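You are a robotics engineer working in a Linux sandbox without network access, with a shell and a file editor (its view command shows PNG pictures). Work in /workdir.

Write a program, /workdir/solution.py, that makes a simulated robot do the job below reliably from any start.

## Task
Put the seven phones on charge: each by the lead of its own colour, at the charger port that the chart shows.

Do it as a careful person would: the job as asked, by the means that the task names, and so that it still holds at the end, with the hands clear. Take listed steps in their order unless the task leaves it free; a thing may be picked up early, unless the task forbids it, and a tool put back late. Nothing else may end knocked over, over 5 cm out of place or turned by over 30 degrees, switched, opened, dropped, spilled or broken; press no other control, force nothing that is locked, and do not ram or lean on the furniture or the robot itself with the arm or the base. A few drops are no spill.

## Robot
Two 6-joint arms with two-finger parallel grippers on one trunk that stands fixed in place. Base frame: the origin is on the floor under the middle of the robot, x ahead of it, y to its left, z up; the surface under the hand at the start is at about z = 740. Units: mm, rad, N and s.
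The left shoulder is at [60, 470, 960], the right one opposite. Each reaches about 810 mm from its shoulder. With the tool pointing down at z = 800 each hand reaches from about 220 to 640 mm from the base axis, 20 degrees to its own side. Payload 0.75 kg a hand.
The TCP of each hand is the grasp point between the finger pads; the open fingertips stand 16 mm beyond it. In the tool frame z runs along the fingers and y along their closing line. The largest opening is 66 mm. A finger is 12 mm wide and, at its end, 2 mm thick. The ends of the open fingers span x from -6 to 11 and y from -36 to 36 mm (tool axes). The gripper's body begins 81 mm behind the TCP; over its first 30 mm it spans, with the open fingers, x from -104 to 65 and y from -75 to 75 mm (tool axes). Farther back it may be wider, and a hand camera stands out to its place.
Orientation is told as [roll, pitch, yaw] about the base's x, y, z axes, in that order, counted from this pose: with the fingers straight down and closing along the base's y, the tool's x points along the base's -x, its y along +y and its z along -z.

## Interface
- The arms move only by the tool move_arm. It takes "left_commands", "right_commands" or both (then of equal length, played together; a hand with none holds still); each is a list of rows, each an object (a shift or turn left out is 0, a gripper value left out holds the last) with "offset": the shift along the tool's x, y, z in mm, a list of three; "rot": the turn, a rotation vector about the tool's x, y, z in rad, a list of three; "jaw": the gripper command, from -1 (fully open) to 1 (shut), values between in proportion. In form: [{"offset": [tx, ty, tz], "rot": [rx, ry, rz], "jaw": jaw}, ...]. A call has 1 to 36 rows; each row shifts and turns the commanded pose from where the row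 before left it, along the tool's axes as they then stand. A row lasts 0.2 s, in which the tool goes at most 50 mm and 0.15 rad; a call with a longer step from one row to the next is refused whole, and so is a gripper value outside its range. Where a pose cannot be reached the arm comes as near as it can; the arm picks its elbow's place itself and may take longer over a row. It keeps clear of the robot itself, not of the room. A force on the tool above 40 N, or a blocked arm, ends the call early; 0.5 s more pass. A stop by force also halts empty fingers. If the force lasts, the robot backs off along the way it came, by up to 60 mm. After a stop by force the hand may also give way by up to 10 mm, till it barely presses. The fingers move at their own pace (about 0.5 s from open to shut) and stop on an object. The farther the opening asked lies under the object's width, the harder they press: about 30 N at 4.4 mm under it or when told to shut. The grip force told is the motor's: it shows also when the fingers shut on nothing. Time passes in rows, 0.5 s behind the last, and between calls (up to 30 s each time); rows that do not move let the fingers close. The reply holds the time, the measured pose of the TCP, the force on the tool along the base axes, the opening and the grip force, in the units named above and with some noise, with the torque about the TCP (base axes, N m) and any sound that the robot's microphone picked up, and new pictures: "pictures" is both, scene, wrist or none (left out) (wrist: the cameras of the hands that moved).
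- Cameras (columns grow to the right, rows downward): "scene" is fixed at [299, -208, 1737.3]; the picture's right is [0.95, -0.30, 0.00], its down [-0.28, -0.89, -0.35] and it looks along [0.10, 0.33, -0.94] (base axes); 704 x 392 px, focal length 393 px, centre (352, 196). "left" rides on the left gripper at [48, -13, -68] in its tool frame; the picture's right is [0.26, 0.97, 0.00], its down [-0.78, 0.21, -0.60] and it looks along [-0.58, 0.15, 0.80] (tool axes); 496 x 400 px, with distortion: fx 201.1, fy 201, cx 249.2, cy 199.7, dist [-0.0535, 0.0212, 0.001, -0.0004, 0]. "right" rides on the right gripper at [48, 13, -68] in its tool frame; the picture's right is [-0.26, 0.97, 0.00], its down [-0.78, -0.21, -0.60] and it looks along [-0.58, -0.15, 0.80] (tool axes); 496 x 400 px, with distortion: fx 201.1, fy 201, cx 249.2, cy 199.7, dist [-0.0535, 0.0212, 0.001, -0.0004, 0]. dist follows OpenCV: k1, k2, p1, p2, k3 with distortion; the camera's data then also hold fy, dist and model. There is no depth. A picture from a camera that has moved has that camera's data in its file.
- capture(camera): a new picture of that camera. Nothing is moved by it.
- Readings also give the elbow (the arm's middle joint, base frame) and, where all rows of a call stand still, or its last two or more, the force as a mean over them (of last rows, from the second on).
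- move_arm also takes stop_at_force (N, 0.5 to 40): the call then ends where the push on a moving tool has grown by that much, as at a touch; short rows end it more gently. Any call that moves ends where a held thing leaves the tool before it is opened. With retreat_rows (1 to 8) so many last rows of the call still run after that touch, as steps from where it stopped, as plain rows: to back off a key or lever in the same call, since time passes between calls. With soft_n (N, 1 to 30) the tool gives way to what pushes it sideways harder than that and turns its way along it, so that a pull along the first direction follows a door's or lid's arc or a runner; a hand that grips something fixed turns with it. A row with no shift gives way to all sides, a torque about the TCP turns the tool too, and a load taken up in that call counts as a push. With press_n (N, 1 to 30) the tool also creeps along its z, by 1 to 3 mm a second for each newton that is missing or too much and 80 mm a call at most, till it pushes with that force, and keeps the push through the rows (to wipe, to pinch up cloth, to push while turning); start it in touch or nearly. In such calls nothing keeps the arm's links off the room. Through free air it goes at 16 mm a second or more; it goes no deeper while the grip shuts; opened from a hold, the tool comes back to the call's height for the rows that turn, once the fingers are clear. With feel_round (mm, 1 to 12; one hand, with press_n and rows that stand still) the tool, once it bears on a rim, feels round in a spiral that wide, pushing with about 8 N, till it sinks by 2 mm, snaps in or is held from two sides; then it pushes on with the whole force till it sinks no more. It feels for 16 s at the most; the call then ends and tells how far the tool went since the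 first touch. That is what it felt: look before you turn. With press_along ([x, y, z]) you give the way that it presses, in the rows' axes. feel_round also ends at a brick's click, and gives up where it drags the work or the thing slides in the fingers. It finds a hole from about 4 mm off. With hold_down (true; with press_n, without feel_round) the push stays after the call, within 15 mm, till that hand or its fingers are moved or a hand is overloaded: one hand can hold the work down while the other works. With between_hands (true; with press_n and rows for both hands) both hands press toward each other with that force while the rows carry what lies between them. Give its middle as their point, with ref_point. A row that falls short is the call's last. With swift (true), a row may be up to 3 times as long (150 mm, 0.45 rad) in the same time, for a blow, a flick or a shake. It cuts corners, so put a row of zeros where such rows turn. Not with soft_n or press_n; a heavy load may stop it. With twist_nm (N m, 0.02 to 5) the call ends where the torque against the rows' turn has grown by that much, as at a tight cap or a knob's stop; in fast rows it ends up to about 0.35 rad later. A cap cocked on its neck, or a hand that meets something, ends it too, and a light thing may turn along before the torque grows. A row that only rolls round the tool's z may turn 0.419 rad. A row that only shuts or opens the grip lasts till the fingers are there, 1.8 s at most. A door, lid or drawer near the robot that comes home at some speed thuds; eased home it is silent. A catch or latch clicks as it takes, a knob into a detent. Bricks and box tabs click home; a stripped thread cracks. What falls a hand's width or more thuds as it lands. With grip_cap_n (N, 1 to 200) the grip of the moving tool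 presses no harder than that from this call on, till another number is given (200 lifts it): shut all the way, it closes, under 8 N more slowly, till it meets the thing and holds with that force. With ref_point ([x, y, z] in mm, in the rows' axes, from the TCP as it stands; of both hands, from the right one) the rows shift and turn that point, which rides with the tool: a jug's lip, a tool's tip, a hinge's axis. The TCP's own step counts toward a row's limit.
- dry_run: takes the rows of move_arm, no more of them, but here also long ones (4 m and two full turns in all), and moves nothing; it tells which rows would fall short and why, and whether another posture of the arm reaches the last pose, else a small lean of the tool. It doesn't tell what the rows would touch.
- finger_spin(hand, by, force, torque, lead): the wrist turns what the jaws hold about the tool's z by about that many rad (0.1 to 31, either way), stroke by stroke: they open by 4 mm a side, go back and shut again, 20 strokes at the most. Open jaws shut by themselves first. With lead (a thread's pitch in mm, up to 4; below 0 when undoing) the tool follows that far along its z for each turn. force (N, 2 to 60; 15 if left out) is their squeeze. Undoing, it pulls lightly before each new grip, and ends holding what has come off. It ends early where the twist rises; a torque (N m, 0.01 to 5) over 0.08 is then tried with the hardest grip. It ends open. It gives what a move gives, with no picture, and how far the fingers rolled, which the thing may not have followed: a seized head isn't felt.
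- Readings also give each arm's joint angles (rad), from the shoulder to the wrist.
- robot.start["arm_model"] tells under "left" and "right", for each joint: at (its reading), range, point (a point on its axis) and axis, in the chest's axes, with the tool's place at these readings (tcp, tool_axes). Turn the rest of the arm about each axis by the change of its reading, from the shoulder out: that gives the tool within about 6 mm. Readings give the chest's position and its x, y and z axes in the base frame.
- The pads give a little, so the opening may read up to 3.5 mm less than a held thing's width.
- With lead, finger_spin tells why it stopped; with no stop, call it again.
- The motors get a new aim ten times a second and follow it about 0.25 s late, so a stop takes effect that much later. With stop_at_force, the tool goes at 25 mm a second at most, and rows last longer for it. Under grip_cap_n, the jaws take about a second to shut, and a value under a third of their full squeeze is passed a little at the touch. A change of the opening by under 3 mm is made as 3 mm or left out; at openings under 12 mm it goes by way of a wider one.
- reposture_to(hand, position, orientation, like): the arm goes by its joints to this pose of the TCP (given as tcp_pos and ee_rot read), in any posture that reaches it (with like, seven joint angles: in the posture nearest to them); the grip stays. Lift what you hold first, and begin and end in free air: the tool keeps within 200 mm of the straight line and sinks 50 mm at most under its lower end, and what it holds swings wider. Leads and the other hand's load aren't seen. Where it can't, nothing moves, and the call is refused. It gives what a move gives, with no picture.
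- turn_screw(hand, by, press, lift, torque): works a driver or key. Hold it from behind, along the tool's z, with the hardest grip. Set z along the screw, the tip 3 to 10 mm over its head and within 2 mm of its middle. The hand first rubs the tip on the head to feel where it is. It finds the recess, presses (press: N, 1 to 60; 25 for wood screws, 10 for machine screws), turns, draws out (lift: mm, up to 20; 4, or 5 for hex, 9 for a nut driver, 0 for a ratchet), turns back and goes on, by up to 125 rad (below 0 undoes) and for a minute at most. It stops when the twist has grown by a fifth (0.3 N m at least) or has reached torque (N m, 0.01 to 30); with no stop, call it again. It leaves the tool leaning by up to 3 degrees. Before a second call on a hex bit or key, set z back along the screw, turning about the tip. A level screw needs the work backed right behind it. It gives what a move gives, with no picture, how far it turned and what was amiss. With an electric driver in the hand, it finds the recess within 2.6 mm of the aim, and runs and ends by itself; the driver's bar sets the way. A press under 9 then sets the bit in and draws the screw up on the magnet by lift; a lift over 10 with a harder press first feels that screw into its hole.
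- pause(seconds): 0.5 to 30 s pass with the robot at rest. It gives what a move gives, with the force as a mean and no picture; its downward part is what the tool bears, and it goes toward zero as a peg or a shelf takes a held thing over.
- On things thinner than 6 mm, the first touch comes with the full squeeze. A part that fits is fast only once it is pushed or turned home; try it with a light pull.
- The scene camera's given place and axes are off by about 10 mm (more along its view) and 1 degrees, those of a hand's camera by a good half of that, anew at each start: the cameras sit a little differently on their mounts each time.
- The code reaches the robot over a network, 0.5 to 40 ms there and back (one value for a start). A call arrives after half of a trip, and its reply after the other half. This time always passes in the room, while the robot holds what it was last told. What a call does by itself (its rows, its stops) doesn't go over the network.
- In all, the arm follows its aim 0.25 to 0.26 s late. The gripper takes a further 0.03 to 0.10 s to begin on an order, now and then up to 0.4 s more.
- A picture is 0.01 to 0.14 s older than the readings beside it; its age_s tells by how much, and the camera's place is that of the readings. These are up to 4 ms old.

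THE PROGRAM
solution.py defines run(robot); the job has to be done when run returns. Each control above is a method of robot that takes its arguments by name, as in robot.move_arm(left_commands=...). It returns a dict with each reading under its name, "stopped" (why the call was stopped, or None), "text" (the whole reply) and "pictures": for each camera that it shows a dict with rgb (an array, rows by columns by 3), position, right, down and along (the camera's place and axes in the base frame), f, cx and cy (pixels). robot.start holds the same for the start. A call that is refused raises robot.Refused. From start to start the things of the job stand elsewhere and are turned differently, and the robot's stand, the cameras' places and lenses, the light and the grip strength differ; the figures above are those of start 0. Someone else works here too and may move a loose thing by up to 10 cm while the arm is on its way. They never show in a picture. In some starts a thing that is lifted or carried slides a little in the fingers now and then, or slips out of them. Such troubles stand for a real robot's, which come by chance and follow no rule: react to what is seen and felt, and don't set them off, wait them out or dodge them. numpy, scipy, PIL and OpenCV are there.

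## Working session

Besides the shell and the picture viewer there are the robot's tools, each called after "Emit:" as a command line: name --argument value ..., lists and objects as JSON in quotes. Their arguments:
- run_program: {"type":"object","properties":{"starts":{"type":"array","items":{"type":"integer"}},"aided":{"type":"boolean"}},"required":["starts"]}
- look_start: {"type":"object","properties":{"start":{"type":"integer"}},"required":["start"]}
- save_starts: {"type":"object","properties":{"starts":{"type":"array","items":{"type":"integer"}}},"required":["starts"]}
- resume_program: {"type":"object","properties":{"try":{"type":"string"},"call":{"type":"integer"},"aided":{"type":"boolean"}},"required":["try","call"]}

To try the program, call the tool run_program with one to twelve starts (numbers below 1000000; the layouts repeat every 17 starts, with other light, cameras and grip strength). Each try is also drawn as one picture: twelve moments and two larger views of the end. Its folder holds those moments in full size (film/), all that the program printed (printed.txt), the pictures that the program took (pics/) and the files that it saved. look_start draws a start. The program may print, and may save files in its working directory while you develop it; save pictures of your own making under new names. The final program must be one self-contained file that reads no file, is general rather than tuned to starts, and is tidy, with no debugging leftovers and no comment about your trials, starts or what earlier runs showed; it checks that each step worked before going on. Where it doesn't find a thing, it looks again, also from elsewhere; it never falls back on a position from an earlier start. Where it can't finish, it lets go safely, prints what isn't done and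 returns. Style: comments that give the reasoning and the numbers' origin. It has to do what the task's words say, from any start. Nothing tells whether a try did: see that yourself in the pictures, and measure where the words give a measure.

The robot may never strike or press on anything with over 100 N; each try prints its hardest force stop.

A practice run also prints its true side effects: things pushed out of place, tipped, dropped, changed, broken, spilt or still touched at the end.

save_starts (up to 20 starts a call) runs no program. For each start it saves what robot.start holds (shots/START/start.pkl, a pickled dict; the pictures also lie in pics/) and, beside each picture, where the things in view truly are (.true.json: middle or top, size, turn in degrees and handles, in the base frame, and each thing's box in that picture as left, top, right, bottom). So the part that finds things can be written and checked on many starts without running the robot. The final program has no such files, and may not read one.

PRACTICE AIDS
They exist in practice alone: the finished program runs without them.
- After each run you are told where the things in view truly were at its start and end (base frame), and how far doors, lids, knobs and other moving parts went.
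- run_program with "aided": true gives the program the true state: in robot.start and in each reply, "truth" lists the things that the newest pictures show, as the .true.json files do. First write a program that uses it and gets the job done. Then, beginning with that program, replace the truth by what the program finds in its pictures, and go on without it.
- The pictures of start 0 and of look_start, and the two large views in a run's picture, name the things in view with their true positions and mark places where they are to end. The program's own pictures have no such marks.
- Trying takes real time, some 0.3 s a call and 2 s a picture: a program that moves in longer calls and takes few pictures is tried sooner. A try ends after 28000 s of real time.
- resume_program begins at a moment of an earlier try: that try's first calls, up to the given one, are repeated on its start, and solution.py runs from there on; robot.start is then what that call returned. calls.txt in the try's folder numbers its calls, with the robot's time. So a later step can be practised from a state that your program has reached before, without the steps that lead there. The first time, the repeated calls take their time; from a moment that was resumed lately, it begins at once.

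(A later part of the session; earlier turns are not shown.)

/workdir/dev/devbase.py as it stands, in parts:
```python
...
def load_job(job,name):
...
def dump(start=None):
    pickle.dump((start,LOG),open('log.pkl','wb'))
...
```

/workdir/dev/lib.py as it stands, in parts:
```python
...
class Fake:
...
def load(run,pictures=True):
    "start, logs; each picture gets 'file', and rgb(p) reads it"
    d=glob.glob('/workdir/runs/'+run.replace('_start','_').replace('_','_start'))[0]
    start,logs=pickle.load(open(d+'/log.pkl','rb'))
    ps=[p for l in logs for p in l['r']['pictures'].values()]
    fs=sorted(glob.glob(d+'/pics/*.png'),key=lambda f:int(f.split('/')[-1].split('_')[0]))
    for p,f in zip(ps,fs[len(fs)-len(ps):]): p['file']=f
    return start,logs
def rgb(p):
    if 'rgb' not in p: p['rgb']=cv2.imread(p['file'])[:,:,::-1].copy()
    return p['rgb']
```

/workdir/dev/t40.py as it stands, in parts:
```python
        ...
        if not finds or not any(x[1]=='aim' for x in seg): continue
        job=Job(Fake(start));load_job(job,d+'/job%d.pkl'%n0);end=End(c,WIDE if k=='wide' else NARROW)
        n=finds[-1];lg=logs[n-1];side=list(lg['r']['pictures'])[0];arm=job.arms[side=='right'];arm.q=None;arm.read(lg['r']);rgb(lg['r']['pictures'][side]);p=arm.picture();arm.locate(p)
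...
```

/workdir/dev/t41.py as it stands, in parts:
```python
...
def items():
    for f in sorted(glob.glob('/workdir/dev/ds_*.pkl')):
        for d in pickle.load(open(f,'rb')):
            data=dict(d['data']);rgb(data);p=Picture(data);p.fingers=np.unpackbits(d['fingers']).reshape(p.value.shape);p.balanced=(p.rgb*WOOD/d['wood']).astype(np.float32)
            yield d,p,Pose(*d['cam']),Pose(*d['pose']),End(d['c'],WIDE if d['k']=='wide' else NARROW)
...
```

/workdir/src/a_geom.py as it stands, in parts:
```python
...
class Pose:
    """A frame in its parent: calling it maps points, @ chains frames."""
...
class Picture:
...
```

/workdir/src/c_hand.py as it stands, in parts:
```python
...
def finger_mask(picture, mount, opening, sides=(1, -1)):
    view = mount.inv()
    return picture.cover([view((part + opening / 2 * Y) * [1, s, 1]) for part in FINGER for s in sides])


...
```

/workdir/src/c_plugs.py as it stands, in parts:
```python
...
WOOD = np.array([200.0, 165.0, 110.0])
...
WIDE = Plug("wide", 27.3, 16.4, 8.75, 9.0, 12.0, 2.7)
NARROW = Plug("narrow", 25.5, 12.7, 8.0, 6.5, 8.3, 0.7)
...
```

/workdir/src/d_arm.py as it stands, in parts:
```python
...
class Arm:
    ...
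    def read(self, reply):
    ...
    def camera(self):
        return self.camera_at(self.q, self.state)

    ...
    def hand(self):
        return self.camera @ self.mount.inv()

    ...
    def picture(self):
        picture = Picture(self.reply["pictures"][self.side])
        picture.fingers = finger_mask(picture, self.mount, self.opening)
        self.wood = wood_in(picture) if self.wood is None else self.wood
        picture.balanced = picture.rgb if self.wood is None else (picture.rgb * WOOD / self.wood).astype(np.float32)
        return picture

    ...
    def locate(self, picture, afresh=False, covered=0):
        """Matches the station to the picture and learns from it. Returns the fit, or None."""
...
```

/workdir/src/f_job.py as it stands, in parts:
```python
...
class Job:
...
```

```bash
cd /workdir; cat src/a_geom.py; ls runs | tail -30; df -h /workdir | tail -1
```

```text
from collections import Counter, namedtuple
from itertools import combinations, permutations

import cv2
import numpy as np
from scipy.spatial.transform import Rotation

X, Y, Z = np.eye(3)
DEG = np.pi / 180
CLIPPED = 248  # grain takes a channel that is at its limit of 255 down to this


# ---------------------------------------------------------------- geometry

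def turn(vector):
    return Rotation.from_rotvec(vector).as_matrix()


def turn_vector(matrix):
    return Rotation.from_matrix(matrix).as_rotvec()


def unit(v):
    return v / np.maximum(np.linalg.norm(v, axis=-1, keepdims=True), 1e-9)


class Pose:
    """A frame in its parent: calling it maps points, @ chains frames."""

    def __init__(self, R=np.eye(3), p=(0, 0, 0)):
        self.R, self.p = np.array(R, float), np.array(p, float)

    def __matmul__(self, other):
        return Pose(self.R @ other.R, self(other.p))

    def __call__(self, points):
        return np.asarray(points, float) @ self.R.T + self.p

    def inv(self):
        return Pose(self.R.T, -self.R.T @ self.p)

    def moved(self, step):
        """Shifted by step[:3] and turned in place by step[3:], in the parent's axes."""
        return Pose(turn(step[3:6]) @ self.R, self.p + step[:3])

    def shifted(self, shift):
        return Pose(self.R, self.p + shift)

    def minus(self, other):
        return np.r_[self.p - other.p, turn_vector(self.R @ other.R.T)]

    @property
    def heading(self):
        """Where the frame's y axis says that it faces, as an angle from the parent's x."""
        return np.arctan2(-self.R[0, 1], self.R[1, 1])


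def slopes(function, size):
    """Jacobian of function(step) at step = 0."""
    zero = function(np.zeros(size))
    return np.stack([(function(1e-5 * e) - zero) / 1e-5 for e in np.eye(size)], -1)


def spread(*sigmas):
    """Information matrix of independent errors with these standard deviations."""
    return np.diag(1 / np.hstack(sigmas) ** 2.0)


# ---------------------------------------------------------------- pictures

class Picture:
    def __init__(self, data):
        self.rgb = data["rgb"].astype(np.float32)
        # The strongest channel tells any colour from black, whatever its hue.
        self.value = self.rgb.max(2)
        self.focal = np.array([data["f"], data.get("fy", data["f"])])
        self.centre = np.array([data["cx"], data["cy"]])
        self.dist = np.array(data.get("dist", np.zeros(5)), float)
        axes = np.array([data["right"], data["down"], data["along"]], float).T
        self.told = Pose(Rotation.from_matrix(axes).as_matrix(), data["position"])
        self.likeness = {}

    def pixels(self, points):
        """Camera-frame points to pixels; what is behind or far aside lands outside."""
        xy = np.clip(points[..., :2] / np.maximum(points[..., 2:], 1.0), -2.2, 2.2)
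        x, y = xy[..., 0], xy[..., 1]
        k1, k2, p1, p2, k3 = self.dist
        r2 = x * x + y * y
        radial = 1 + r2 * (k1 + r2 * (k2 + r2 * k3))
        bent = np.stack([x * radial + 2 * p1 * x * y + p2 * (r2 + 2 * x * x),
                         y * radial + p1 * (r2 + 2 * y * y) + 2 * p2 * x * y], -1)
        return np.where((points[..., 2:] > 1.0) & (r2[..., None] < 4), bent * self.focal + self.centre, -1e3)

    def cover(self, solids):
        """Mask of the pixels that these convex solids (camera-frame corners) cover."""
        mask = np.zeros(self.value.shape, np.uint8)
        for corners in solids:
            hull = cv2.convexHull((corners[:, :2] / np.maximum(corners[:, 2:], 1)).astype(np.float32))[:, 0]
            rim = np.concatenate([np.linspace(a, b, 12) for a, b in zip(hull, np.roll(hull, -1, 0))])
            rim /= np.maximum(1, np.linalg.norm(rim, axis=1, keepdims=True) / 1.9)
            uv = self.pixels(10 * np.c_[rim, np.ones(len(rim))])
            cv2.fillPoly(mask, [np.round(8 * uv).astype(np.int32)], 1, shift=3)
        return mask

    def inside(self, uv, margin=3):
        return ((uv > margin) & (uv < np.array(self.value.shape[::-1]) - 1 - margin)).all(-1)


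def sample(image, uv, border=cv2.BORDER_REPLICATE):
    """The image at any array of pixel places."""
    flat = uv.reshape(-1, 2)
    grid = np.resize(flat, (len(flat) // 1024 + 1, 1024, 2)).astype(np.float32)
    values = cv2.remap(image, grid, None, cv2.INTER_LINEAR, borderMode=border)
    return values.reshape((-1,) + image.shape[2:])[:len(flat)].reshape(uv.shape[:-1] + image.shape[2:])


def find_edges(image, uv, normal, reach):
    """Nearest strong edge along each normal: its offset (px) and contrast.

    In a grey image only a rise counts; in a colour image any change does.
    """
    steps = np.arange(-reach - 1.5, reach + 1.6, 0.5)
    line = uv[:, None] + steps[:, None] * normal[:, None]
    across = (normal[:, ::-1] * [1, -1])[:, None]
    profile = sum(sample(image, line + s * across) for s in (-1, 0, 1)) / 3
    rise = profile[:, 4:] + profile[:, 3:-1] - profile[:, 1:-3] - profile[:, :-4]
    if image.ndim == 3:
        rise = np.linalg.norm(rise, axis=2)
    at = steps[2:-2]
    peak = (rise[:, 1:-1] >= rise[:, :-2]) & (rise[:, 1:-1] > rise[:, 2:])
    best = np.argmax(peak * rise[:, 1:-1] / (1 + (at[1:-1] / reach) ** 2), 1) + 1
    n = np.arange(len(uv))
    a, b, c = rise[n, best - 1], rise[n, best], rise[n, best + 1]
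    offset = at[best] + 0.25 * (a - c) / np.minimum(a - 2 * b + c, -1e-6)
    found = peak[n, best - 1] & (b > 0)
    return np.where(found, offset, 0), np.where(found, b / 2, 0)


class Edges:
    """Points on a thing's edges, each with the edge's direction and its brighter side."""

    def __init__(self):
        self.rows = np.zeros((0, 14))

    def line(self, a, b, bright, count, face=(0, 0, 0), room=50.0, tag=0):
        """face: the surface's normal; room: mm to the next edge, which blurs into this one."""
        a, b = np.array(a, float), np.array(b, float)
        rows = [np.r_[a + (b - a) * t, unit(b - a), unit(np.array(bright, float)), face, room, tag]
                for t in (np.arange(count) + 0.5) / count]
        self.rows = np.vstack([self.rows, rows])

    @property
    def points(self):
        return self.rows[:, :3]

    @property
    def tags(self):
        return self.rows[:, 13]

    def project(self, picture, camera):
        """Pixels, normals toward the bright side, and which edges face the camera large enough."""
        view = camera.inv()
        uv = picture.pixels(view(self.points))
        along = unit(picture.pixels(view(self.points + 0.1 * self.rows[:, 3:6])) - uv)
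        normal = along[:, ::-1] * [1, -1]
        scale = 10 * ((picture.pixels(view(self.points + 0.1 * self.rows[:, 6:9])) - uv) * normal).sum(1)
        face = self.rows[:, 9:12]
        facing = ((unit(camera.p - self.points) * face).sum(1) > 0.2) | ~face.any(1)
        shown = picture.inside(uv) & facing & (abs(scale) * self.rows[:, 12] > 2)
        return uv, normal * np.sign(scale)[:, None], shown


# information: what the pictures say of the pose; seated: tags of the edges that sit right;
# share: their part of all edges that should show.
Fit = namedtuple("Fit", "pose information seated share")


def fit_edges(views, guess, prior, reaches, start=None, eye=lambda pose: pose, faint=4.0, bloom=0.2, glare=False):
    """Finds the pose that puts a thing's edges onto those in the pictures.

    views: (picture, image, edges, usable); usable(camera, edges, uv) says what is not hidden.
    eye(pose) is the camera in the thing's frame; prior is the information in the guess.
    """
    pose = start or guess
    for reach in reaches:
        information, pull, seated, count = np.zeros((6, 6)), np.zeros(6), [], 0
        for picture, image, edges, usable in views:
            uv, normal, shown = edges.project(picture, eye(pose))
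            if usable:
                shown &= usable(eye(pose), edges, uv)
            if shown.sum() < 3:
                continue
            points, normal = edges.points[shown], normal[shown]
            offset, contrast = find_edges(image, uv[shown], normal, reach)
            # Overexposed parts spread into their dark neighbours, all by about the same amount.
            glaring = sample(picture.value, uv[shown] + 1.5 * normal) >= CLIPPED
            if glare and glaring.sum() > 40:
                offset -= glaring * min(np.median(offset[glaring]) + 0.2, 0)
            J = slopes(lambda step: (picture.pixels(eye(pose.moved(step)).inv()(points)) * normal).sum(1), 6)
            # Neighbouring points share their errors, so each counts as good to half a pixel only.
            weight = (contrast > faint) * np.minimum(1, contrast / (4 * faint)) / (1 + (offset / (0.3 * reach)) ** 2)
            weight /= max(0.5, 0.25 * reach) ** 2
            # Blur makes bright parts look fatter: each kind of edge may be off as a whole.
            kinds = edges.tags[shown][:, None] == np.unique(edges.tags)
            A = np.c_[J, offset, kinds]
            N = A.T @ (A * weight[:, None])
            N = N[:7, :7] - N[:7, 7:] @ np.linalg.solve(N[7:, 7:] + spread([bloom] * kinds.shape[1]), N[7:, :7])
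            information += N[:6, :6]
            pull += N[:6, 6]
            count += shown.sum()
            seated += list(edges.tags[shown][(contrast > 2 * faint) & (abs(offset) < 0.6)])
        pose = pose.moved(np.linalg.solve(information + prior, pull - prior @ pose.minus(guess)))
    return Fit(pose, information, np.array(seated), len(seated) / max(count, 1))
031_start109
031_start111
031_start114
031_start115
031_start117
031_start127
031_start13
031_start23
032_start100
032_start103
032_start104
032_start106
032_start107
032_start110
032_start111
032_start114
032_start115
032_start117
033_start104
033_start106
033_start108
033_start110
033_start111
033_start113
033_start114
033_start117
033_start120
033_start124
033_start125
033_start132
/dev/vda        252G   14G   69G  17% /
```

```bash
cd /workdir; for d in runs/033_*; do echo "== $d $(tail -1 $d/notes.txt | cut -d' ' -f1)"; grep -E "TROUBLE|UNSEAT|lay on|===== relay" $d/notes.txt | cut -c1-110 | head -24; done
```

```text
== runs/033_start104 #804
#48 ===== relay green x
== runs/033_start106 #1479
#119 ===== relay purple x
#213   lay on its side 78.00 [ 0.73 -0.73]
#311 TROUBLE the fingers are 6.8 mm apart, which is not the plug's width
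#312   lay on its side 78.00 [ 0.73 -0.73]
#327 TROUBLE the fingers are 7.0 mm apart, which is not the plug's width
#328   lay on its side 78.00 [-0.73  0.73]
#343 TROUBLE the fingers are 6.8 mm apart, which is not the plug's width
#344   lay on its side 78.00 [ 0.73 -0.73]
#364 ===== relay purple x
#458 TROUBLE the fingers did not shut on the purple cord alone
#490 TROUBLE the left hand cannot reach [ -47. -145.   28.]
#491   lay on edge 22 [-0.73  0.73]
#957 ===== relay green out
#1005 TROUBLE the plug is not to be seen
#1017 TROUBLE the plug is not to be seen
#1017 ===== relay green x
#1026 TROUBLE the fingers did not shut on the green cord alone
#1038 ===== relay green x
#1048 TROUBLE the fingers did not shut on the green cord alone
#1060 ===== relay green x
#1070 TROUBLE the fingers did not shut on the green cord alone
#1095 TROUBLE the plug is not to be seen
#1104 ===== relay green x
#1180 TROUBLE the plug is not to be seen
== runs/033_start108 #799
#50 ===== relay yellow x
#84 ===== relay red x
== runs/033_start110 #842
#570 TROUBLE stopped in row 5 (left hand): the force on the tool passed its limit at 40 N (the readings are fr
#591 TROUBLE the plug is not where it was seen
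#617 TROUBLE the fingers did not shut on the blue cord alone
#710 ===== relay blue x
== runs/033_start111 #1424
#32 ===== relay purple x
#123 TROUBLE the right hand stopped short
#138 TROUBLE the right hand stopped short
#153 TROUBLE the right hand stopped short
#168 ===== relay green x
#200 ===== relay blue x
#773 ===== relay purple x
#794 UNSEAT green narrow
#899 TROUBLE the fingers shut on something else than the plug alone
#925 TROUBLE the fingers shut on something else than the plug alone
#992 TROUBLE the plug is not to be seen
#1001 ===== relay purple out
#1037 ===== relay purple x
#1132 TROUBLE the plug cannot be made out between the fingers
#1160 TROUBLE the fingers are 6.9 mm apart, which is not the plug's width
#1161   lay on its side 78.00 [-0.73  0.73]
#1188 TROUBLE the fingers are 6.9 mm apart, which is not the plug's width
#1189   lay on its side 78.00 [ 0.73 -0.73]
#1205 ===== relay purple out
#1253 ===== relay purple x
#1353 TROUBLE the plug is not to be seen
#1362 ===== relay purple out
#1396 ===== relay purple x
== runs/033_start113 #714
== runs/033_start114 #832
#460 TROUBLE the left hand stopped short
#461   lay on edge 78.00 [-0.73  0.73]
#777 TROUBLE the fingers are too far forward for the plug to go home
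== runs/033_start117 #944
#243 TROUBLE stopped in row 5 (left hand): the force on the tool passed its limit at 45 N (the readings are fr
#259 TROUBLE the left hand stopped short
#319 ===== relay green x
#356 ===== relay purple x
#511 ===== relay blue x
#520 TROUBLE the fingers did not shut on the blue cord alone
#724 TROUBLE the fingers shut on something else than the plug alone
#805 ===== relay blue x
== runs/033_start120 #685
== runs/033_start124 #988
#34 ===== relay white x
#308 ===== relay purple x
#523 TROUBLE the plug is not to be seen
#535 ===== relay yellow x
#838 ===== relay purple out
#875 ===== relay purple x
== runs/033_start125 #780
#35 ===== relay yellow x
#45 TROUBLE the fingers did not shut on the yellow cord alone
#63 ===== relay red x
#239 TROUBLE the fingers are 6.6 mm apart, which is not the plug's width
#240   lay on its side 78.00 [-0.73  0.73]
== runs/033_start132 #791
#52   lay on edge 22 [-0.73  0.73]
```

```bash
cd /workdir; ls runs/033_start106/mos runs/033_start111/mos | tr '\n' ' '; cat dev/mos.py; python dev/mos.py 2 0.8 033_106:
```

```text
runs/033_start106/mos: 0028.png 0115.png 0148.png 0359.png 0392.png 0595.png 0678.png 0758.png 0857.png 0957.png 0992.png 1038.png 1060.png 1082.png 1104.png 1133.png 1189.png 1225.png 1255.png 1315.png 1351.png 1393.png 1479.png  runs/033_start111/mos: 0029.png 0060.png 0164.png 0195.png 0227.png 0315.png 0435.png 0517.png 0598.png 0687.png 0771.png 0803.png 0854.png 1001.png 1037.png 1066.png 1205.png 1240.png 1281.png 1362.png 1396.png 1424.png import sys,glob,cv2,numpy as np
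# cols scale run:call,call ... (first mosaic at or after each call)
cols=int(sys.argv[1]);sc=float(sys.argv[2]);ims=[]
for a in sys.argv[3:]:
    r,cs=a.split(':');fs=sorted(glob.glob('/workdir/runs/'+r.replace('_','_start')+'/mos/*.png'))
    for f in (fs if cs=='' else [next((f for f in fs if int(f[-8:-4])>=int(c)),fs[-1]) for c in cs.split(',')]):
        im=cv2.imread(f);cv2.putText(im,r,(100,390),0,.8,(255,255,255),2)
        ims.append(cv2.resize(im,None,fx=sc,fy=sc,interpolation=cv2.INTER_AREA))
while len(ims)%cols: ims.append(np.zeros_like(ims[0]))
cv2.imwrite('/workdir/v/a.png',np.vstack([np.hstack(ims[i:i+cols]) for i in range(0,len(ims),cols)]))
```

View /workdir/v/a.png

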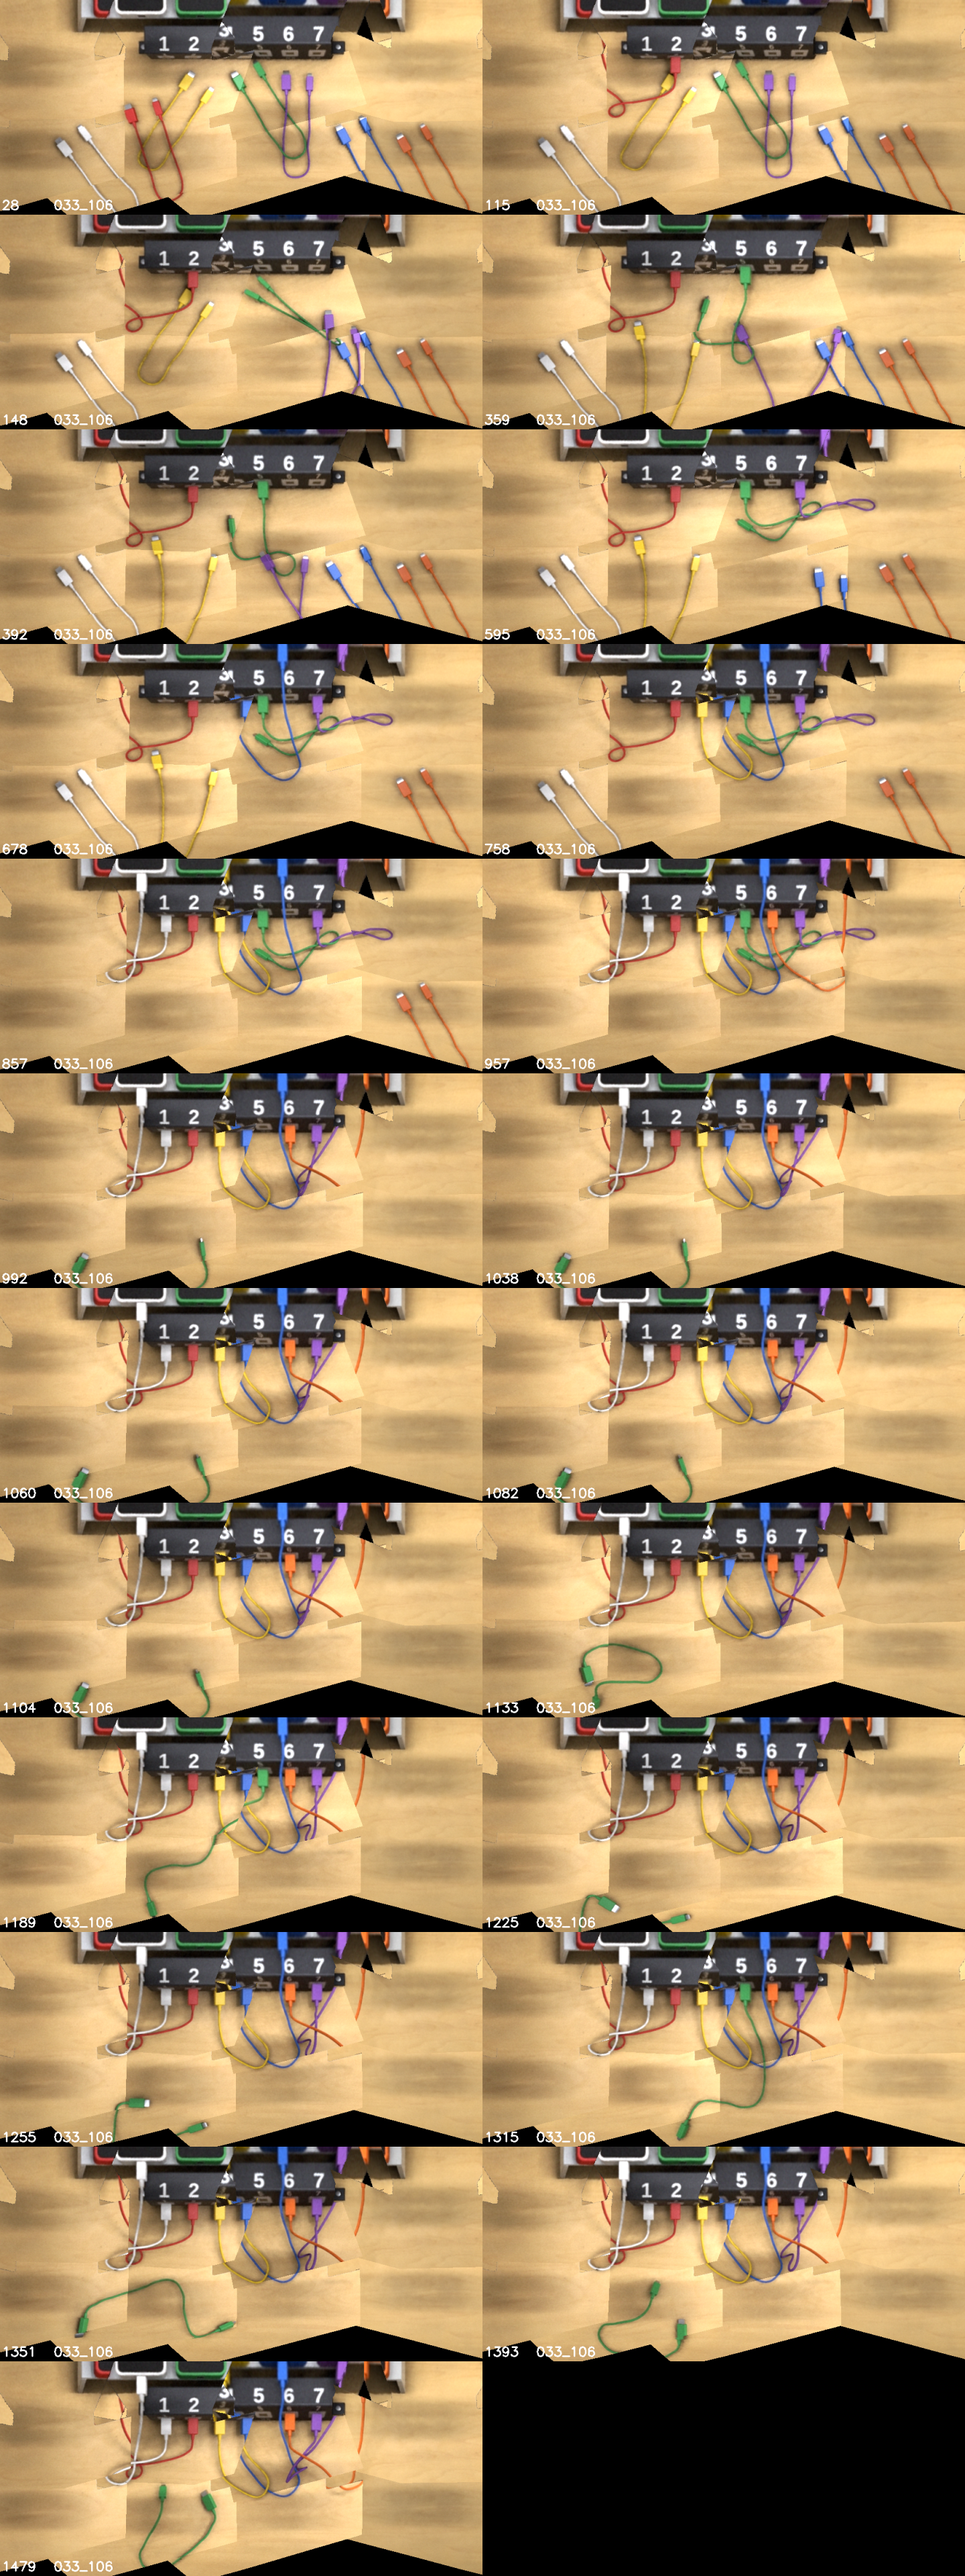

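```bash
cd /workdir; cat dev/lib.py; cat dev/t63.py; cat dev/fake.py; ls -t dev/*.py | head -12; grep -n "^#\(29[0-9]\|3[0-4][0-9]\) " runs/033_start106/notes.txt | grep -v "down\|gap\|feel" | cut -c1-150 | head -50
```

```text
import pickle,glob,time,sys
exec(''.join(open(f).read() for f in sorted(glob.glob('/workdir/src/[a-y]_*.py'))))
exec(open('/workdir/dev/devbase.py').read())
def told(r,s): return Pose(Rotation.from_euler('xyz',r[s+'_ee_rot']).as_matrix()@DOWN,r[s+'_tcp_pos'])
def replay(logs,start,s,cmd=None):
    "yields log entry, commanded pose"
    cmd=cmd or told(start,s)
    for l in logs:
        for row in l['args'].get(s+'_commands',[]): cmd=cmd@Pose(turn(np.round(row.get('rot',[0,0,0]),3)),np.round(row.get('offset',[0,0,0]),1))
        if s+'_commands' in l['args']:
            if l['r']['stopped']: cmd=told(l['r'],s)
            yield l,cmd
class Fake:
    class Refused(Exception): pass
    def __init__(s,start): s.start=start;s.n=0
    def reposture_to(s,**k): raise s.Refused()
def grid(ims,cols,out='v/a.png'):
    ims=list(ims)
    while len(ims)%cols: ims.append(np.zeros_like(ims[0]))
    cv2.imwrite(out,np.vstack([np.hstack(ims[i:i+cols]) for i in range(0,len(ims),cols)]))
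def note(*a): print(*[fmt(x) for x in a])
def views(run,upto=9999):
    "replays the calibration of a Job run; yields (call, arm, picture, log entry)"
    start,logs=load(run)
    arms={s:Arm(Fake(start),s) for s in('left','right')};sh={s:[] for s in arms}
    for l in logs:
        if l['n']>upto: break
        for s,a in arms.items():
            if s+'_commands' not in l['args']: continue
            a.read(l['r'])
            if s not in l['r']['pictures']: continue
            rgb(l['r']['pictures'][s]);p=a.picture();sh[s].append((p,a.opening))
            if len(sh[s])==2: a.mount=fit_mount(s,sh[s])
            if len(sh[s])>2: a.locate(p,len(sh[s])==3);yield l['n'],a,p,l

def load(run,pictures=True):
    "start, logs; each picture gets 'file', and rgb(p) reads it"
    d=glob.glob('/workdir/runs/'+run.replace('_start','_').replace('_','_start'))[0]
    start,logs=pickle.load(open(d+'/log.pkl','rb'))
    ps=[p for l in logs for p in l['r']['pictures'].values()]
    fs=sorted(glob.glob(d+'/pics/*.png'),key=lambda f:int(f.split('/')[-1].split('_')[0]))
    for p,f in zip(ps,fs[len(fs)-len(ps):]): p['file']=f
    return start,logs
def rgb(p):
    if 'rgb' not in p: p['rgb']=cv2.imread(p['file'])[:,:,::-1].copy()
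    return p['rgb']
exec(open('/workdir/dev/lib.py').read())
start,logs=load(sys.argv[1]);name=sys.argv[2];a,b=map(int,sys.argv[3:5]);last=None
for l in logs:
    for t in l['r'].get('truth') or []:
        if t['name']==name and a<=l['n']<=b:
            if last is None: print(t)
            s=str({k:v for k,v in t.items() if k in('centre','yaw','tilt','roll','up')})
            if s!=last: print(l['n'],s)
            last=s
# smoke test: runs the handling code against an ideal arm with canned pictures
exec(open('/workdir/dev/lib.py').read())
os.makedirs('/tmp/smoke',exist_ok=True)
run,call=sys.argv[1].split(':');start,logs=load(run);d=glob.glob('/workdir/runs/'+run.replace('_','_start'))[0]
js=sorted((int(f.split('job')[-1][:-4]),f) for f in glob.glob(d+'/job*.pkl'));n,f=[j for j in js if j[0]>=int(call)][0]
job=Job(Fake(start));load_job(job,f);l=next(l for l in logs[n:] if l['r']['pictures']);side=list(l['r']['pictures'])[0];arm=job.arms[side=='right'];arm.q=None;arm.read(l['r']);rgb(l['r']['pictures'][side]);p=arm.picture()
os.chdir('/tmp/smoke');cam=arm.camera
def note(*a):
    if a[0].strip() not in('find','gap','feel','down','seen','push','sitting','aim'): print(*[fmt(x) for x in a])
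uv, shown = table_view(p, cam, TABLE, steep=0.6)
for colour, cover in job.leads.items(): cover[shown] = sample(lead_likeness(p, colour), uv[shown]) > 0
class A: camera=cam;reply={}
job.overlook=lambda *a:(A,p)
e=End(sys.argv[2],WIDE if sys.argv[3]=='wide' else NARROW)
for a in job.arms:
    def play(rows,look,a=a,**o):
        a.told=a.command;q=a.chain.solve(a.command,a.q);a.q=a.q if q is None else q
        for r in rows:
            if 'jaw' in r: a.opening=max(33*(1-r['jaw']),e.plug.width-.6)
        if job.hold and np.isfinite(job.hold.snaps) and job.hold.tip[0]>job.mouths[e][0]+5 and not job.hold.home: a.snaps+=1
    a.play=play;a.picture=lambda:p;a.locate=lambda *a,**k:None
pose=job.find(e);job.current=e.colour
real=fit_plug
def fit_plug(picture,camera,colour,plug,guess,*a,**k): return real(picture,camera,colour,plug,guess,*a,**k) if camera is cam else Fit(guess,0,[],1)
def shows(*a): return True
def snap(*a): pass
for name,f in dict(drag=lambda:job.drag(e,pose),stray=lambda:print(len(job.stray_cord(e.colour))),shift=lambda:job.shift(e,pose),clear=lambda:job.clear(e),c1=lambda:job.connect(e),c2=lambda:job.connect(e),review=job.review,
      rec=lambda:(job.pick(e,pose,job.direct_grip(e,pose)),job.hold.lift(job.columns),job.recover()),aud=lambda:(setattr(arm,'pops',1),job.audit()),plug=job.plug_in,out=lambda:job.draw_out(e)).items():
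    t=time.time();print('---',name);job.seen[e]=pose;job.attempt(f);print('%.1f s'%(time.time()-t),len(job.seated))
dev/t72.py
dev/t71.py
dev/t70.py
dev/e40.py
dev/fake.py
dev/devbase.py
dev/t63.py
dev/fake2.py
dev/sum.py
dev/t62.py
dev/t61.py
dev/t60.py
270:#298   push 2.00 [ 1.28  0.21 -0.63] [-11.8   3.5   4. ] False False
271:#299   push 4.00 [ 1.3  0.2 -0.6] [-9.8  2.1  2.5] False False
272:#300   push 6.00 [ 1.57  0.11 -0.73] [-17.4   6.6   2.3] False False
273:#301   push 8.00 [ 1.57  0.   -0.74] [-20.2   5.7   2.3] False False
274:#302   push 10.00 [ 1.57  0.   -0.84] [-20.8   4.7   3. ] False False
275:#303   push 12.00 [ 1.65 -0.1  -0.86] [-21.9   4.4   3.5] False False
276:#304   push 14.00 [ 1.65 -0.08 -0.77] [-23.7   3.8   1.9] False False
277:#305   push 16.00 [ 1.66 -0.12 -0.85] [-29.6   5.9   2.3] False False
278:#306   push 18.00 [ 1.77 -0.22 -0.86] [-29.6   5.5   2.7] False False
279:#307   push 20.00 [ 1.74 -0.23 -0.89] [-31.    4.8   3.9] False False
280:#308   push 22.00 [ 1.85 -0.32 -0.97] [-35.9   5.9   3.8] False False
281:#309   push 30.00 [ 1.42 -0.37 -1.35] [-0.2  0.1  0.3] False True
282:#310   relaxed [ 1.51 -0.71 -2.3 ] [ 0.7 -2.1  0.2] False
283:#310   MISSED
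284:#311 TROUBLE the fingers are 6.8 mm apart, which is not the plug's width
285:#311   place [-70.  60.   4.] 1.07 1.07
286:#312   lay on its side 78.00 [ 0.73 -0.73]
287:#318 ===== green narrow 64.54
288:#319   find [-82.75  60.     0.  ] narrow 0.89 0.89 [-66.49  69.07   4.49] -5.70
289:#319   hemmed 0 0
290:#319   grip (13.54 0.51 left 35.00 15)
291:#321   aim 0.73 49 [ 2.79 -0.63  1.24  2.36  1.93 -0.99] [-63.71  68.44   5.73]
292:#322   aim 0.72 48 [ 1.4  -0.17  0.31 -0.59  1.99 -0.14] [-62.31  68.27   6.04]
297:#327   shut 7.00 33.10 [ 0.33  1.2   0.47  0.1  -0.29  0.13]
298:#327 TROUBLE the fingers are 7.0 mm apart, which is not the plug's width
299:#327   place [-70.  40.   4.] 0.36 0.36
300:#328   lay on its side 78.00 [-0.73  0.73]
301:#334 ===== green narrow 66.35
302:#335   find [-82.75  40.     0.  ] narrow 0.83 0.83 [-64.14  62.13   4.13] -2.53
303:#335   hemmed 0 0
304:#335   grip (14 0.01 left 30.00 15)
305:#337   aim 0.74 50 [ 2.62 -0.41  0.8   2.35  1.84 -0.12] [-61.52  61.73   4.94]
306:#338   aim 0.75 50 [ 0.12  0.01  0.75  1.08  1.89 -0.47] [-61.41  61.73   5.69]
311:#343   shut 6.80 33.20 [ 0.97  1.05  0.21 -0.01 -1.28  0.98]
312:#343 TROUBLE the fingers are 6.8 mm apart, which is not the plug's width
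313:#343   place [-50.  30.   4.] 0.37 0.37
314:#344   lay on its side 78.00 [ 0.73 -0.73]
```

```bash
cd /workdir; cat > dev/t80.py <<'EOF'
# dataset of aim pictures with the opening after the grip
exec(open('/workdir/dev/lib.py').read())
import re
out=[]
for run in sys.argv[2:]:
    d='/workdir/runs/'+run.replace('_','_start');start,logs=load(run)
    lines=open(d+'/notes.txt').read().split('\n');items=[];cur=None;aims=[]
    for ln in lines:
        m=re.match(r'#(\d+) ===== (?:room )?(\w+) (wide|narrow)',ln)
        if m: cur=(int(m[1]),m[2],m[3]);aims=[]
        m=re.match(r'#(\d+)\s+aim ([\d.]+) \d+ \[.*\] \[(.*)\]',ln)
        if m: aims.append((int(m[1]),float(m[2]),np.array(m[3].split(),float)))
        m=re.match(r'#(\d+)\s+shut ([\d.]+)',ln)
        if m and aims: items.append((cur,aims,float(m[2])));aims=[]
    for (n0,colour,kind),aims,op in items:
        plug=WIDE if kind=='wide' else NARROW
        flat=abs(op+.6-plug.width)<.7
        if flat and np.random.rand()>.3: continue
        job=Job(Fake(start));load_job(job,d+'/job%d.pkl'%n0)
        for a in job.arms: a.q=None
        for n,share,p in aims:
            l=logs[n-1];s=list(l['r']['pictures'])[0];arm=job.arms[s=='right'];arm.read(l['r']);data=l['r']['pictures'][s];rgb(data)
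            pic=arm.picture();arm.locate(pic)
            tr=[t for t in l['r'].get('truth') or [] if t['name']==f'{kind} {colour} plug']
            out.append(dict(run=run,n=n,colour=colour,kind=kind,op=op,share=share,p=p,heading=arm.hand.heading,cam=(arm.camera.R,arm.camera.p),mount=(arm.mount.R,arm.mount.p),opening=arm.opening,wood=arm.wood,data={k:v for k,v in data.items() if k!='rgb'},truth=tr,z=arm.hand.p[2]))
    print(run,len(out),flush=True)
pickle.dump(out,open(sys.argv[1],'wb'))
EOF
(python dev/t80.py dev/aim_a.pkl $(ls runs | grep ^033 | sed 's/_start/_/') > /tmp/a.log 2>&1 &
python dev/t80.py dev/aim_b.pkl $(ls runs | grep ^031 | sed 's/_start/_/') > /tmp/b.log 2>&1 ; wait); tail -3 /tmp/a.log /tmp/b.log
```

```text
tail: option used in invalid context -- 3
```

```bash
cd /workdir; tail -n 3 /tmp/a.log; tail -n 3 /tmp/b.log; cat > dev/t81.py <<'EOF'
exec(open('/workdir/dev/lib.py').read())
D=pickle.load(open('dev/aim_a.pkl','rb'))+pickle.load(open('dev/aim_b.pkl','rb'))
def pic_of(d):
    data=dict(d['data']);rgb(data);p=Picture(data);p.fingers=finger_mask(p,Pose(*d['mount']),d['opening']);p.balanced=(p.rgb*WOOD/d['wood']).astype(np.float32);return p
if __name__=='__main__':
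  for d in D:
    plug=WIDE if d['kind']=='wide' else NARROW
    if abs(d['op']+.6-plug.width)>=.7: print(d['run'],d['n'],d['colour'],d['kind'],d['op'],d['share'],round(d['z']),d['truth'][:1] and {k:v for k,v in d['truth'][0].items() if k in('tilt','yaw','size','axes')})
  print(len(D))
EOF
python dev/t81.py | awk 'NR%2==0' | cut -c1-170
```

```text
033_124 140
033_125 152
033_132 166
031_127 234
031_13 260
031_23 280
033_106 206 green narrow 6.8 0.61 35 {'size': [13.0, 8.0, 32.0], 'yaw': -57.0, 'tilt': 90}
033_106 276 green narrow 13.0 0.82 39 {'size': [13.0, 8.0, 32.0], 'yaw': -108.0, 'tilt': 90}
033_106 322 green narrow 7.0 0.72 40 {'size': [13.0, 8.0, 32.0], 'yaw': -110.0, 'tilt': 81}
033_106 338 green narrow 6.8 0.75 40 {'size': [13.0, 8.0, 32.0], 'yaw': -106.0, 'tilt': 81}
033_106 468 purple wide 17.7 0.88 40 []
033_106 482 purple wide 17.2 0.72 38 []
033_106 503 purple wide 17.7 0.92 39 []
033_106 520 purple wide 17.7 0.85 44 []
033_106 534 purple wide 17.7 0.75 44 []
033_106 1138 green wide 17.7 0.8 33 {'size': [17.0, 9.0, 37.0], 'yaw': -74.0, 'tilt': 90}
033_106 1264 green wide 17.4 0.73 37 {'size': [17.0, 9.0, 37.0], 'yaw': 178.0, 'tilt': 90}
033_106 1398 green wide 17.7 0.7 40 {'size': [17.0, 9.0, 37.0], 'yaw': 90.0, 'tilt': 90}
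033_106 1417 green wide 17.7 0.63 42 {'size': [17.0, 9.0, 37.0], 'yaw': 124.0, 'tilt': 90}
033_106 1458 green wide 7.8 0.63 42 {'size': [17.0, 9.0, 37.0], 'yaw': 105.0, 'tilt': 90}
033_110 779 blue wide 17.1 1.0 38 {'size': [17.0, 9.0, 37.0], 'yaw': -18.0, 'tilt': 90}
033_111 143 purple narrow 1.3 0.99 49 []
033_111 891 purple narrow 15.8 0.6 53 []
033_111 917 purple narrow 15.8 0.57 53 []
033_111 1155 purple narrow 6.9 0.59 37 []
033_111 1183 purple narrow 6.9 0.54 38 []
033_117 716 orange wide 11.9 0.55 52 []
033_124 459 purple wide 17.6 0.95 40 []
033_125 234 white narrow 6.6 0.51 47 {'size': [13.0, 8.0, 32.0], 'yaw': 155.0, 'tilt': 90}
033_132 46 red wide 16.8 0.95 41 {'size': [17.0, 9.0, 37.0], 'yaw': -70.0, 'tilt': 90}
031_104 359 blue narrow 0.0 1.0 31 {'size': [13.0, 8.0, 32.0], 'yaw': -173.0, 'tilt': 90}
031_106 381 green narrow 0.0 0.99 38 {'size': [13.0, 8.0, 32.0], 'yaw': 98.0, 'tilt': 92}
031_111 352 purple wide 9.2 0.48 43 []
031_111 378 purple wide 8.2 0.41 40 []
031_111 421 purple wide 7.9 0.23 42 []
031_111 449 purple wide 7.9 0.48 42 []
031_111 468 purple wide 7.9 0.67 40 []
031_111 834 purple wide 7.9 0.21 39 []
031_111 855 purple wide 7.9 0.09 42 []
031_111 903 purple wide 1.7 0.59 42 []
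031_111 924 purple wide 7.9 0.69 37 []
031_111 988 purple wide 1.7 0.53 37 []
031_111 1034 purple wide 7.9 0.35 39 []
031_111 1096 purple wide 7.9 0.31 51 []
031_111 1168 purple wide 7.9 0.44 37 []
031_111 1199 purple wide 7.9 0.49 50 []
031_111 1231 purple wide 7.9 0.56 50 []
031_114 450 purple narrow 2.6 0.26 39 []
031_114 931 purple narrow 7.2 0.28 37 []
031_114 960 purple narrow 7.0 0.43 35 []
031_114 1108 purple narrow 0.0 0.25 63 []
031_114 1216 purple narrow 0.0 0.22 27 []
031_115 44 red wide 16.8 0.96 40 {'size': [17.0, 9.0, 37.0], 'yaw': -70.0, 'tilt': 90}
031_117 321 yellow wide 7.9 0.06 41 {'size': [17.0, 9.0, 37.0], 'yaw': -134.0, 'tilt': 76}
031_117 347 yellow wide 7.9 0.42 40 {'size': [17.0, 9.0, 37.0], 'yaw': -175.0, 'tilt': 75}
031_117 368 yellow wide 7.9 0.65 37 {'size': [17.0, 9.0, 37.0], 'yaw': -48.0, 'tilt': 88}
031_117 382 yellow wide 7.9 0.53 37 {'size': [17.0, 9.0, 37.0], 'yaw': -52.0, 'tilt': 87}
031_117 423 yellow wide 7.9 0.44 37 {'size': [17.0, 9.0, 37.0], 'yaw': 1.0, 'tilt': 90}
031_117 439 yellow wide 7.9 0.6 38 {'size': [17.0, 9.0, 37.0], 'yaw': -60.0, 'tilt': 90}
031_117 697 yellow wide 7.9 0.42 40 {'size': [17.0, 9.0, 37.0], 'yaw': -65.0, 'tilt': 90}
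031_117 844 white narrow 6.9 0.4 35 {'size': [13.0, 8.0, 32.0], 'yaw': -28.0, 'tilt': 90}
031_117 872 white narrow 6.9 0.42 36 {'size': [13.0, 8.0, 32.0], 'yaw': 146.0, 'tilt': 90}
031_117 899 white narrow 13.9 0.71 40 {'size': [13.0, 8.0, 32.0], 'yaw': 56.0, 'tilt': 99}
031_117 1029 yellow wide 7.9 0.52 36 {'size': [17.0, 9.0, 37.0], 'yaw': -72.0, 'tilt': 90}
031_117 1057 yellow wide 7.9 0.39 39 {'size': [17.0, 9.0, 37.0], 'yaw': -68.0, 'tilt': 90}
031_117 1145 yellow wide 7.9 0.4 38 {'size': [17.0, 9.0, 37.0], 'yaw': -21.0, 'tilt': 90}
031_117 1164 yellow wide 7.9 0.49 39 {'size': [17.0, 9.0, 37.0], 'yaw': -64.0, 'tilt': 90}
031_117 1205 yellow wide 7.9 0.48 39 {'size': [17.0, 9.0, 37.0], 'yaw': -26.0, 'tilt': 90}
031_117 1224 yellow wide 7.9 0.35 39 {'size': [17.0, 9.0, 37.0], 'yaw': -66.0, 'tilt': 90}
031_117 1265 yellow wide 7.9 0.39 39 {'size': [17.0, 9.0, 37.0], 'yaw': -18.0, 'tilt': 90}
031_117 1291 yellow wide 7.9 0.68 38 {'size': [17.0, 9.0, 37.0], 'yaw': -59.0, 'tilt': 90}
031_117 1307 yellow wide 7.9 0.65 38 {'size': [17.0, 9.0, 37.0], 'yaw': -62.0, 'tilt': 90}
031_117 1348 yellow wide 7.9 0.63 40 {'size': [17.0, 9.0, 37.0], 'yaw': -7.0, 'tilt': 90}
031_117 1364 yellow wide 7.9 0.7 40 {'size': [17.0, 9.0, 37.0], 'yaw': -51.0, 'tilt': 90}
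031_117 1391 yellow wide 7.9 0.7 40 {'size': [17.0, 9.0, 37.0], 'yaw': -50.0, 'tilt': 90}
031_127 616 blue narrow 0.0 0.96 29 {'size': [13.0, 8.0, 32.0], 'yaw': -173.0, 'tilt': 90}
031_127 640 blue narrow 0.0 0.97 27 {'size': [13.0, 8.0, 32.0], 'yaw': 177.0, 'tilt': 90}
031_13 48 red wide 17.0 0.99 41 {'size': [17.0, 9.0, 37.0], 'yaw': -70.0, 'tilt': 90}
031_13 261 blue narrow 0.0 0.78 40 {'size': [13.0, 8.0, 32.0], 'yaw': -109.0, 'tilt': 90}
031_13 541 green wide 1.9 0.44 38 {'size': [17.0, 9.0, 37.0], 'yaw': -84.0, 'tilt': 90}
031_13 590 green wide 11.9 0.65 39 {'size': [17.0, 9.0, 37.0], 'yaw': -108.0, 'tilt': 90}
```

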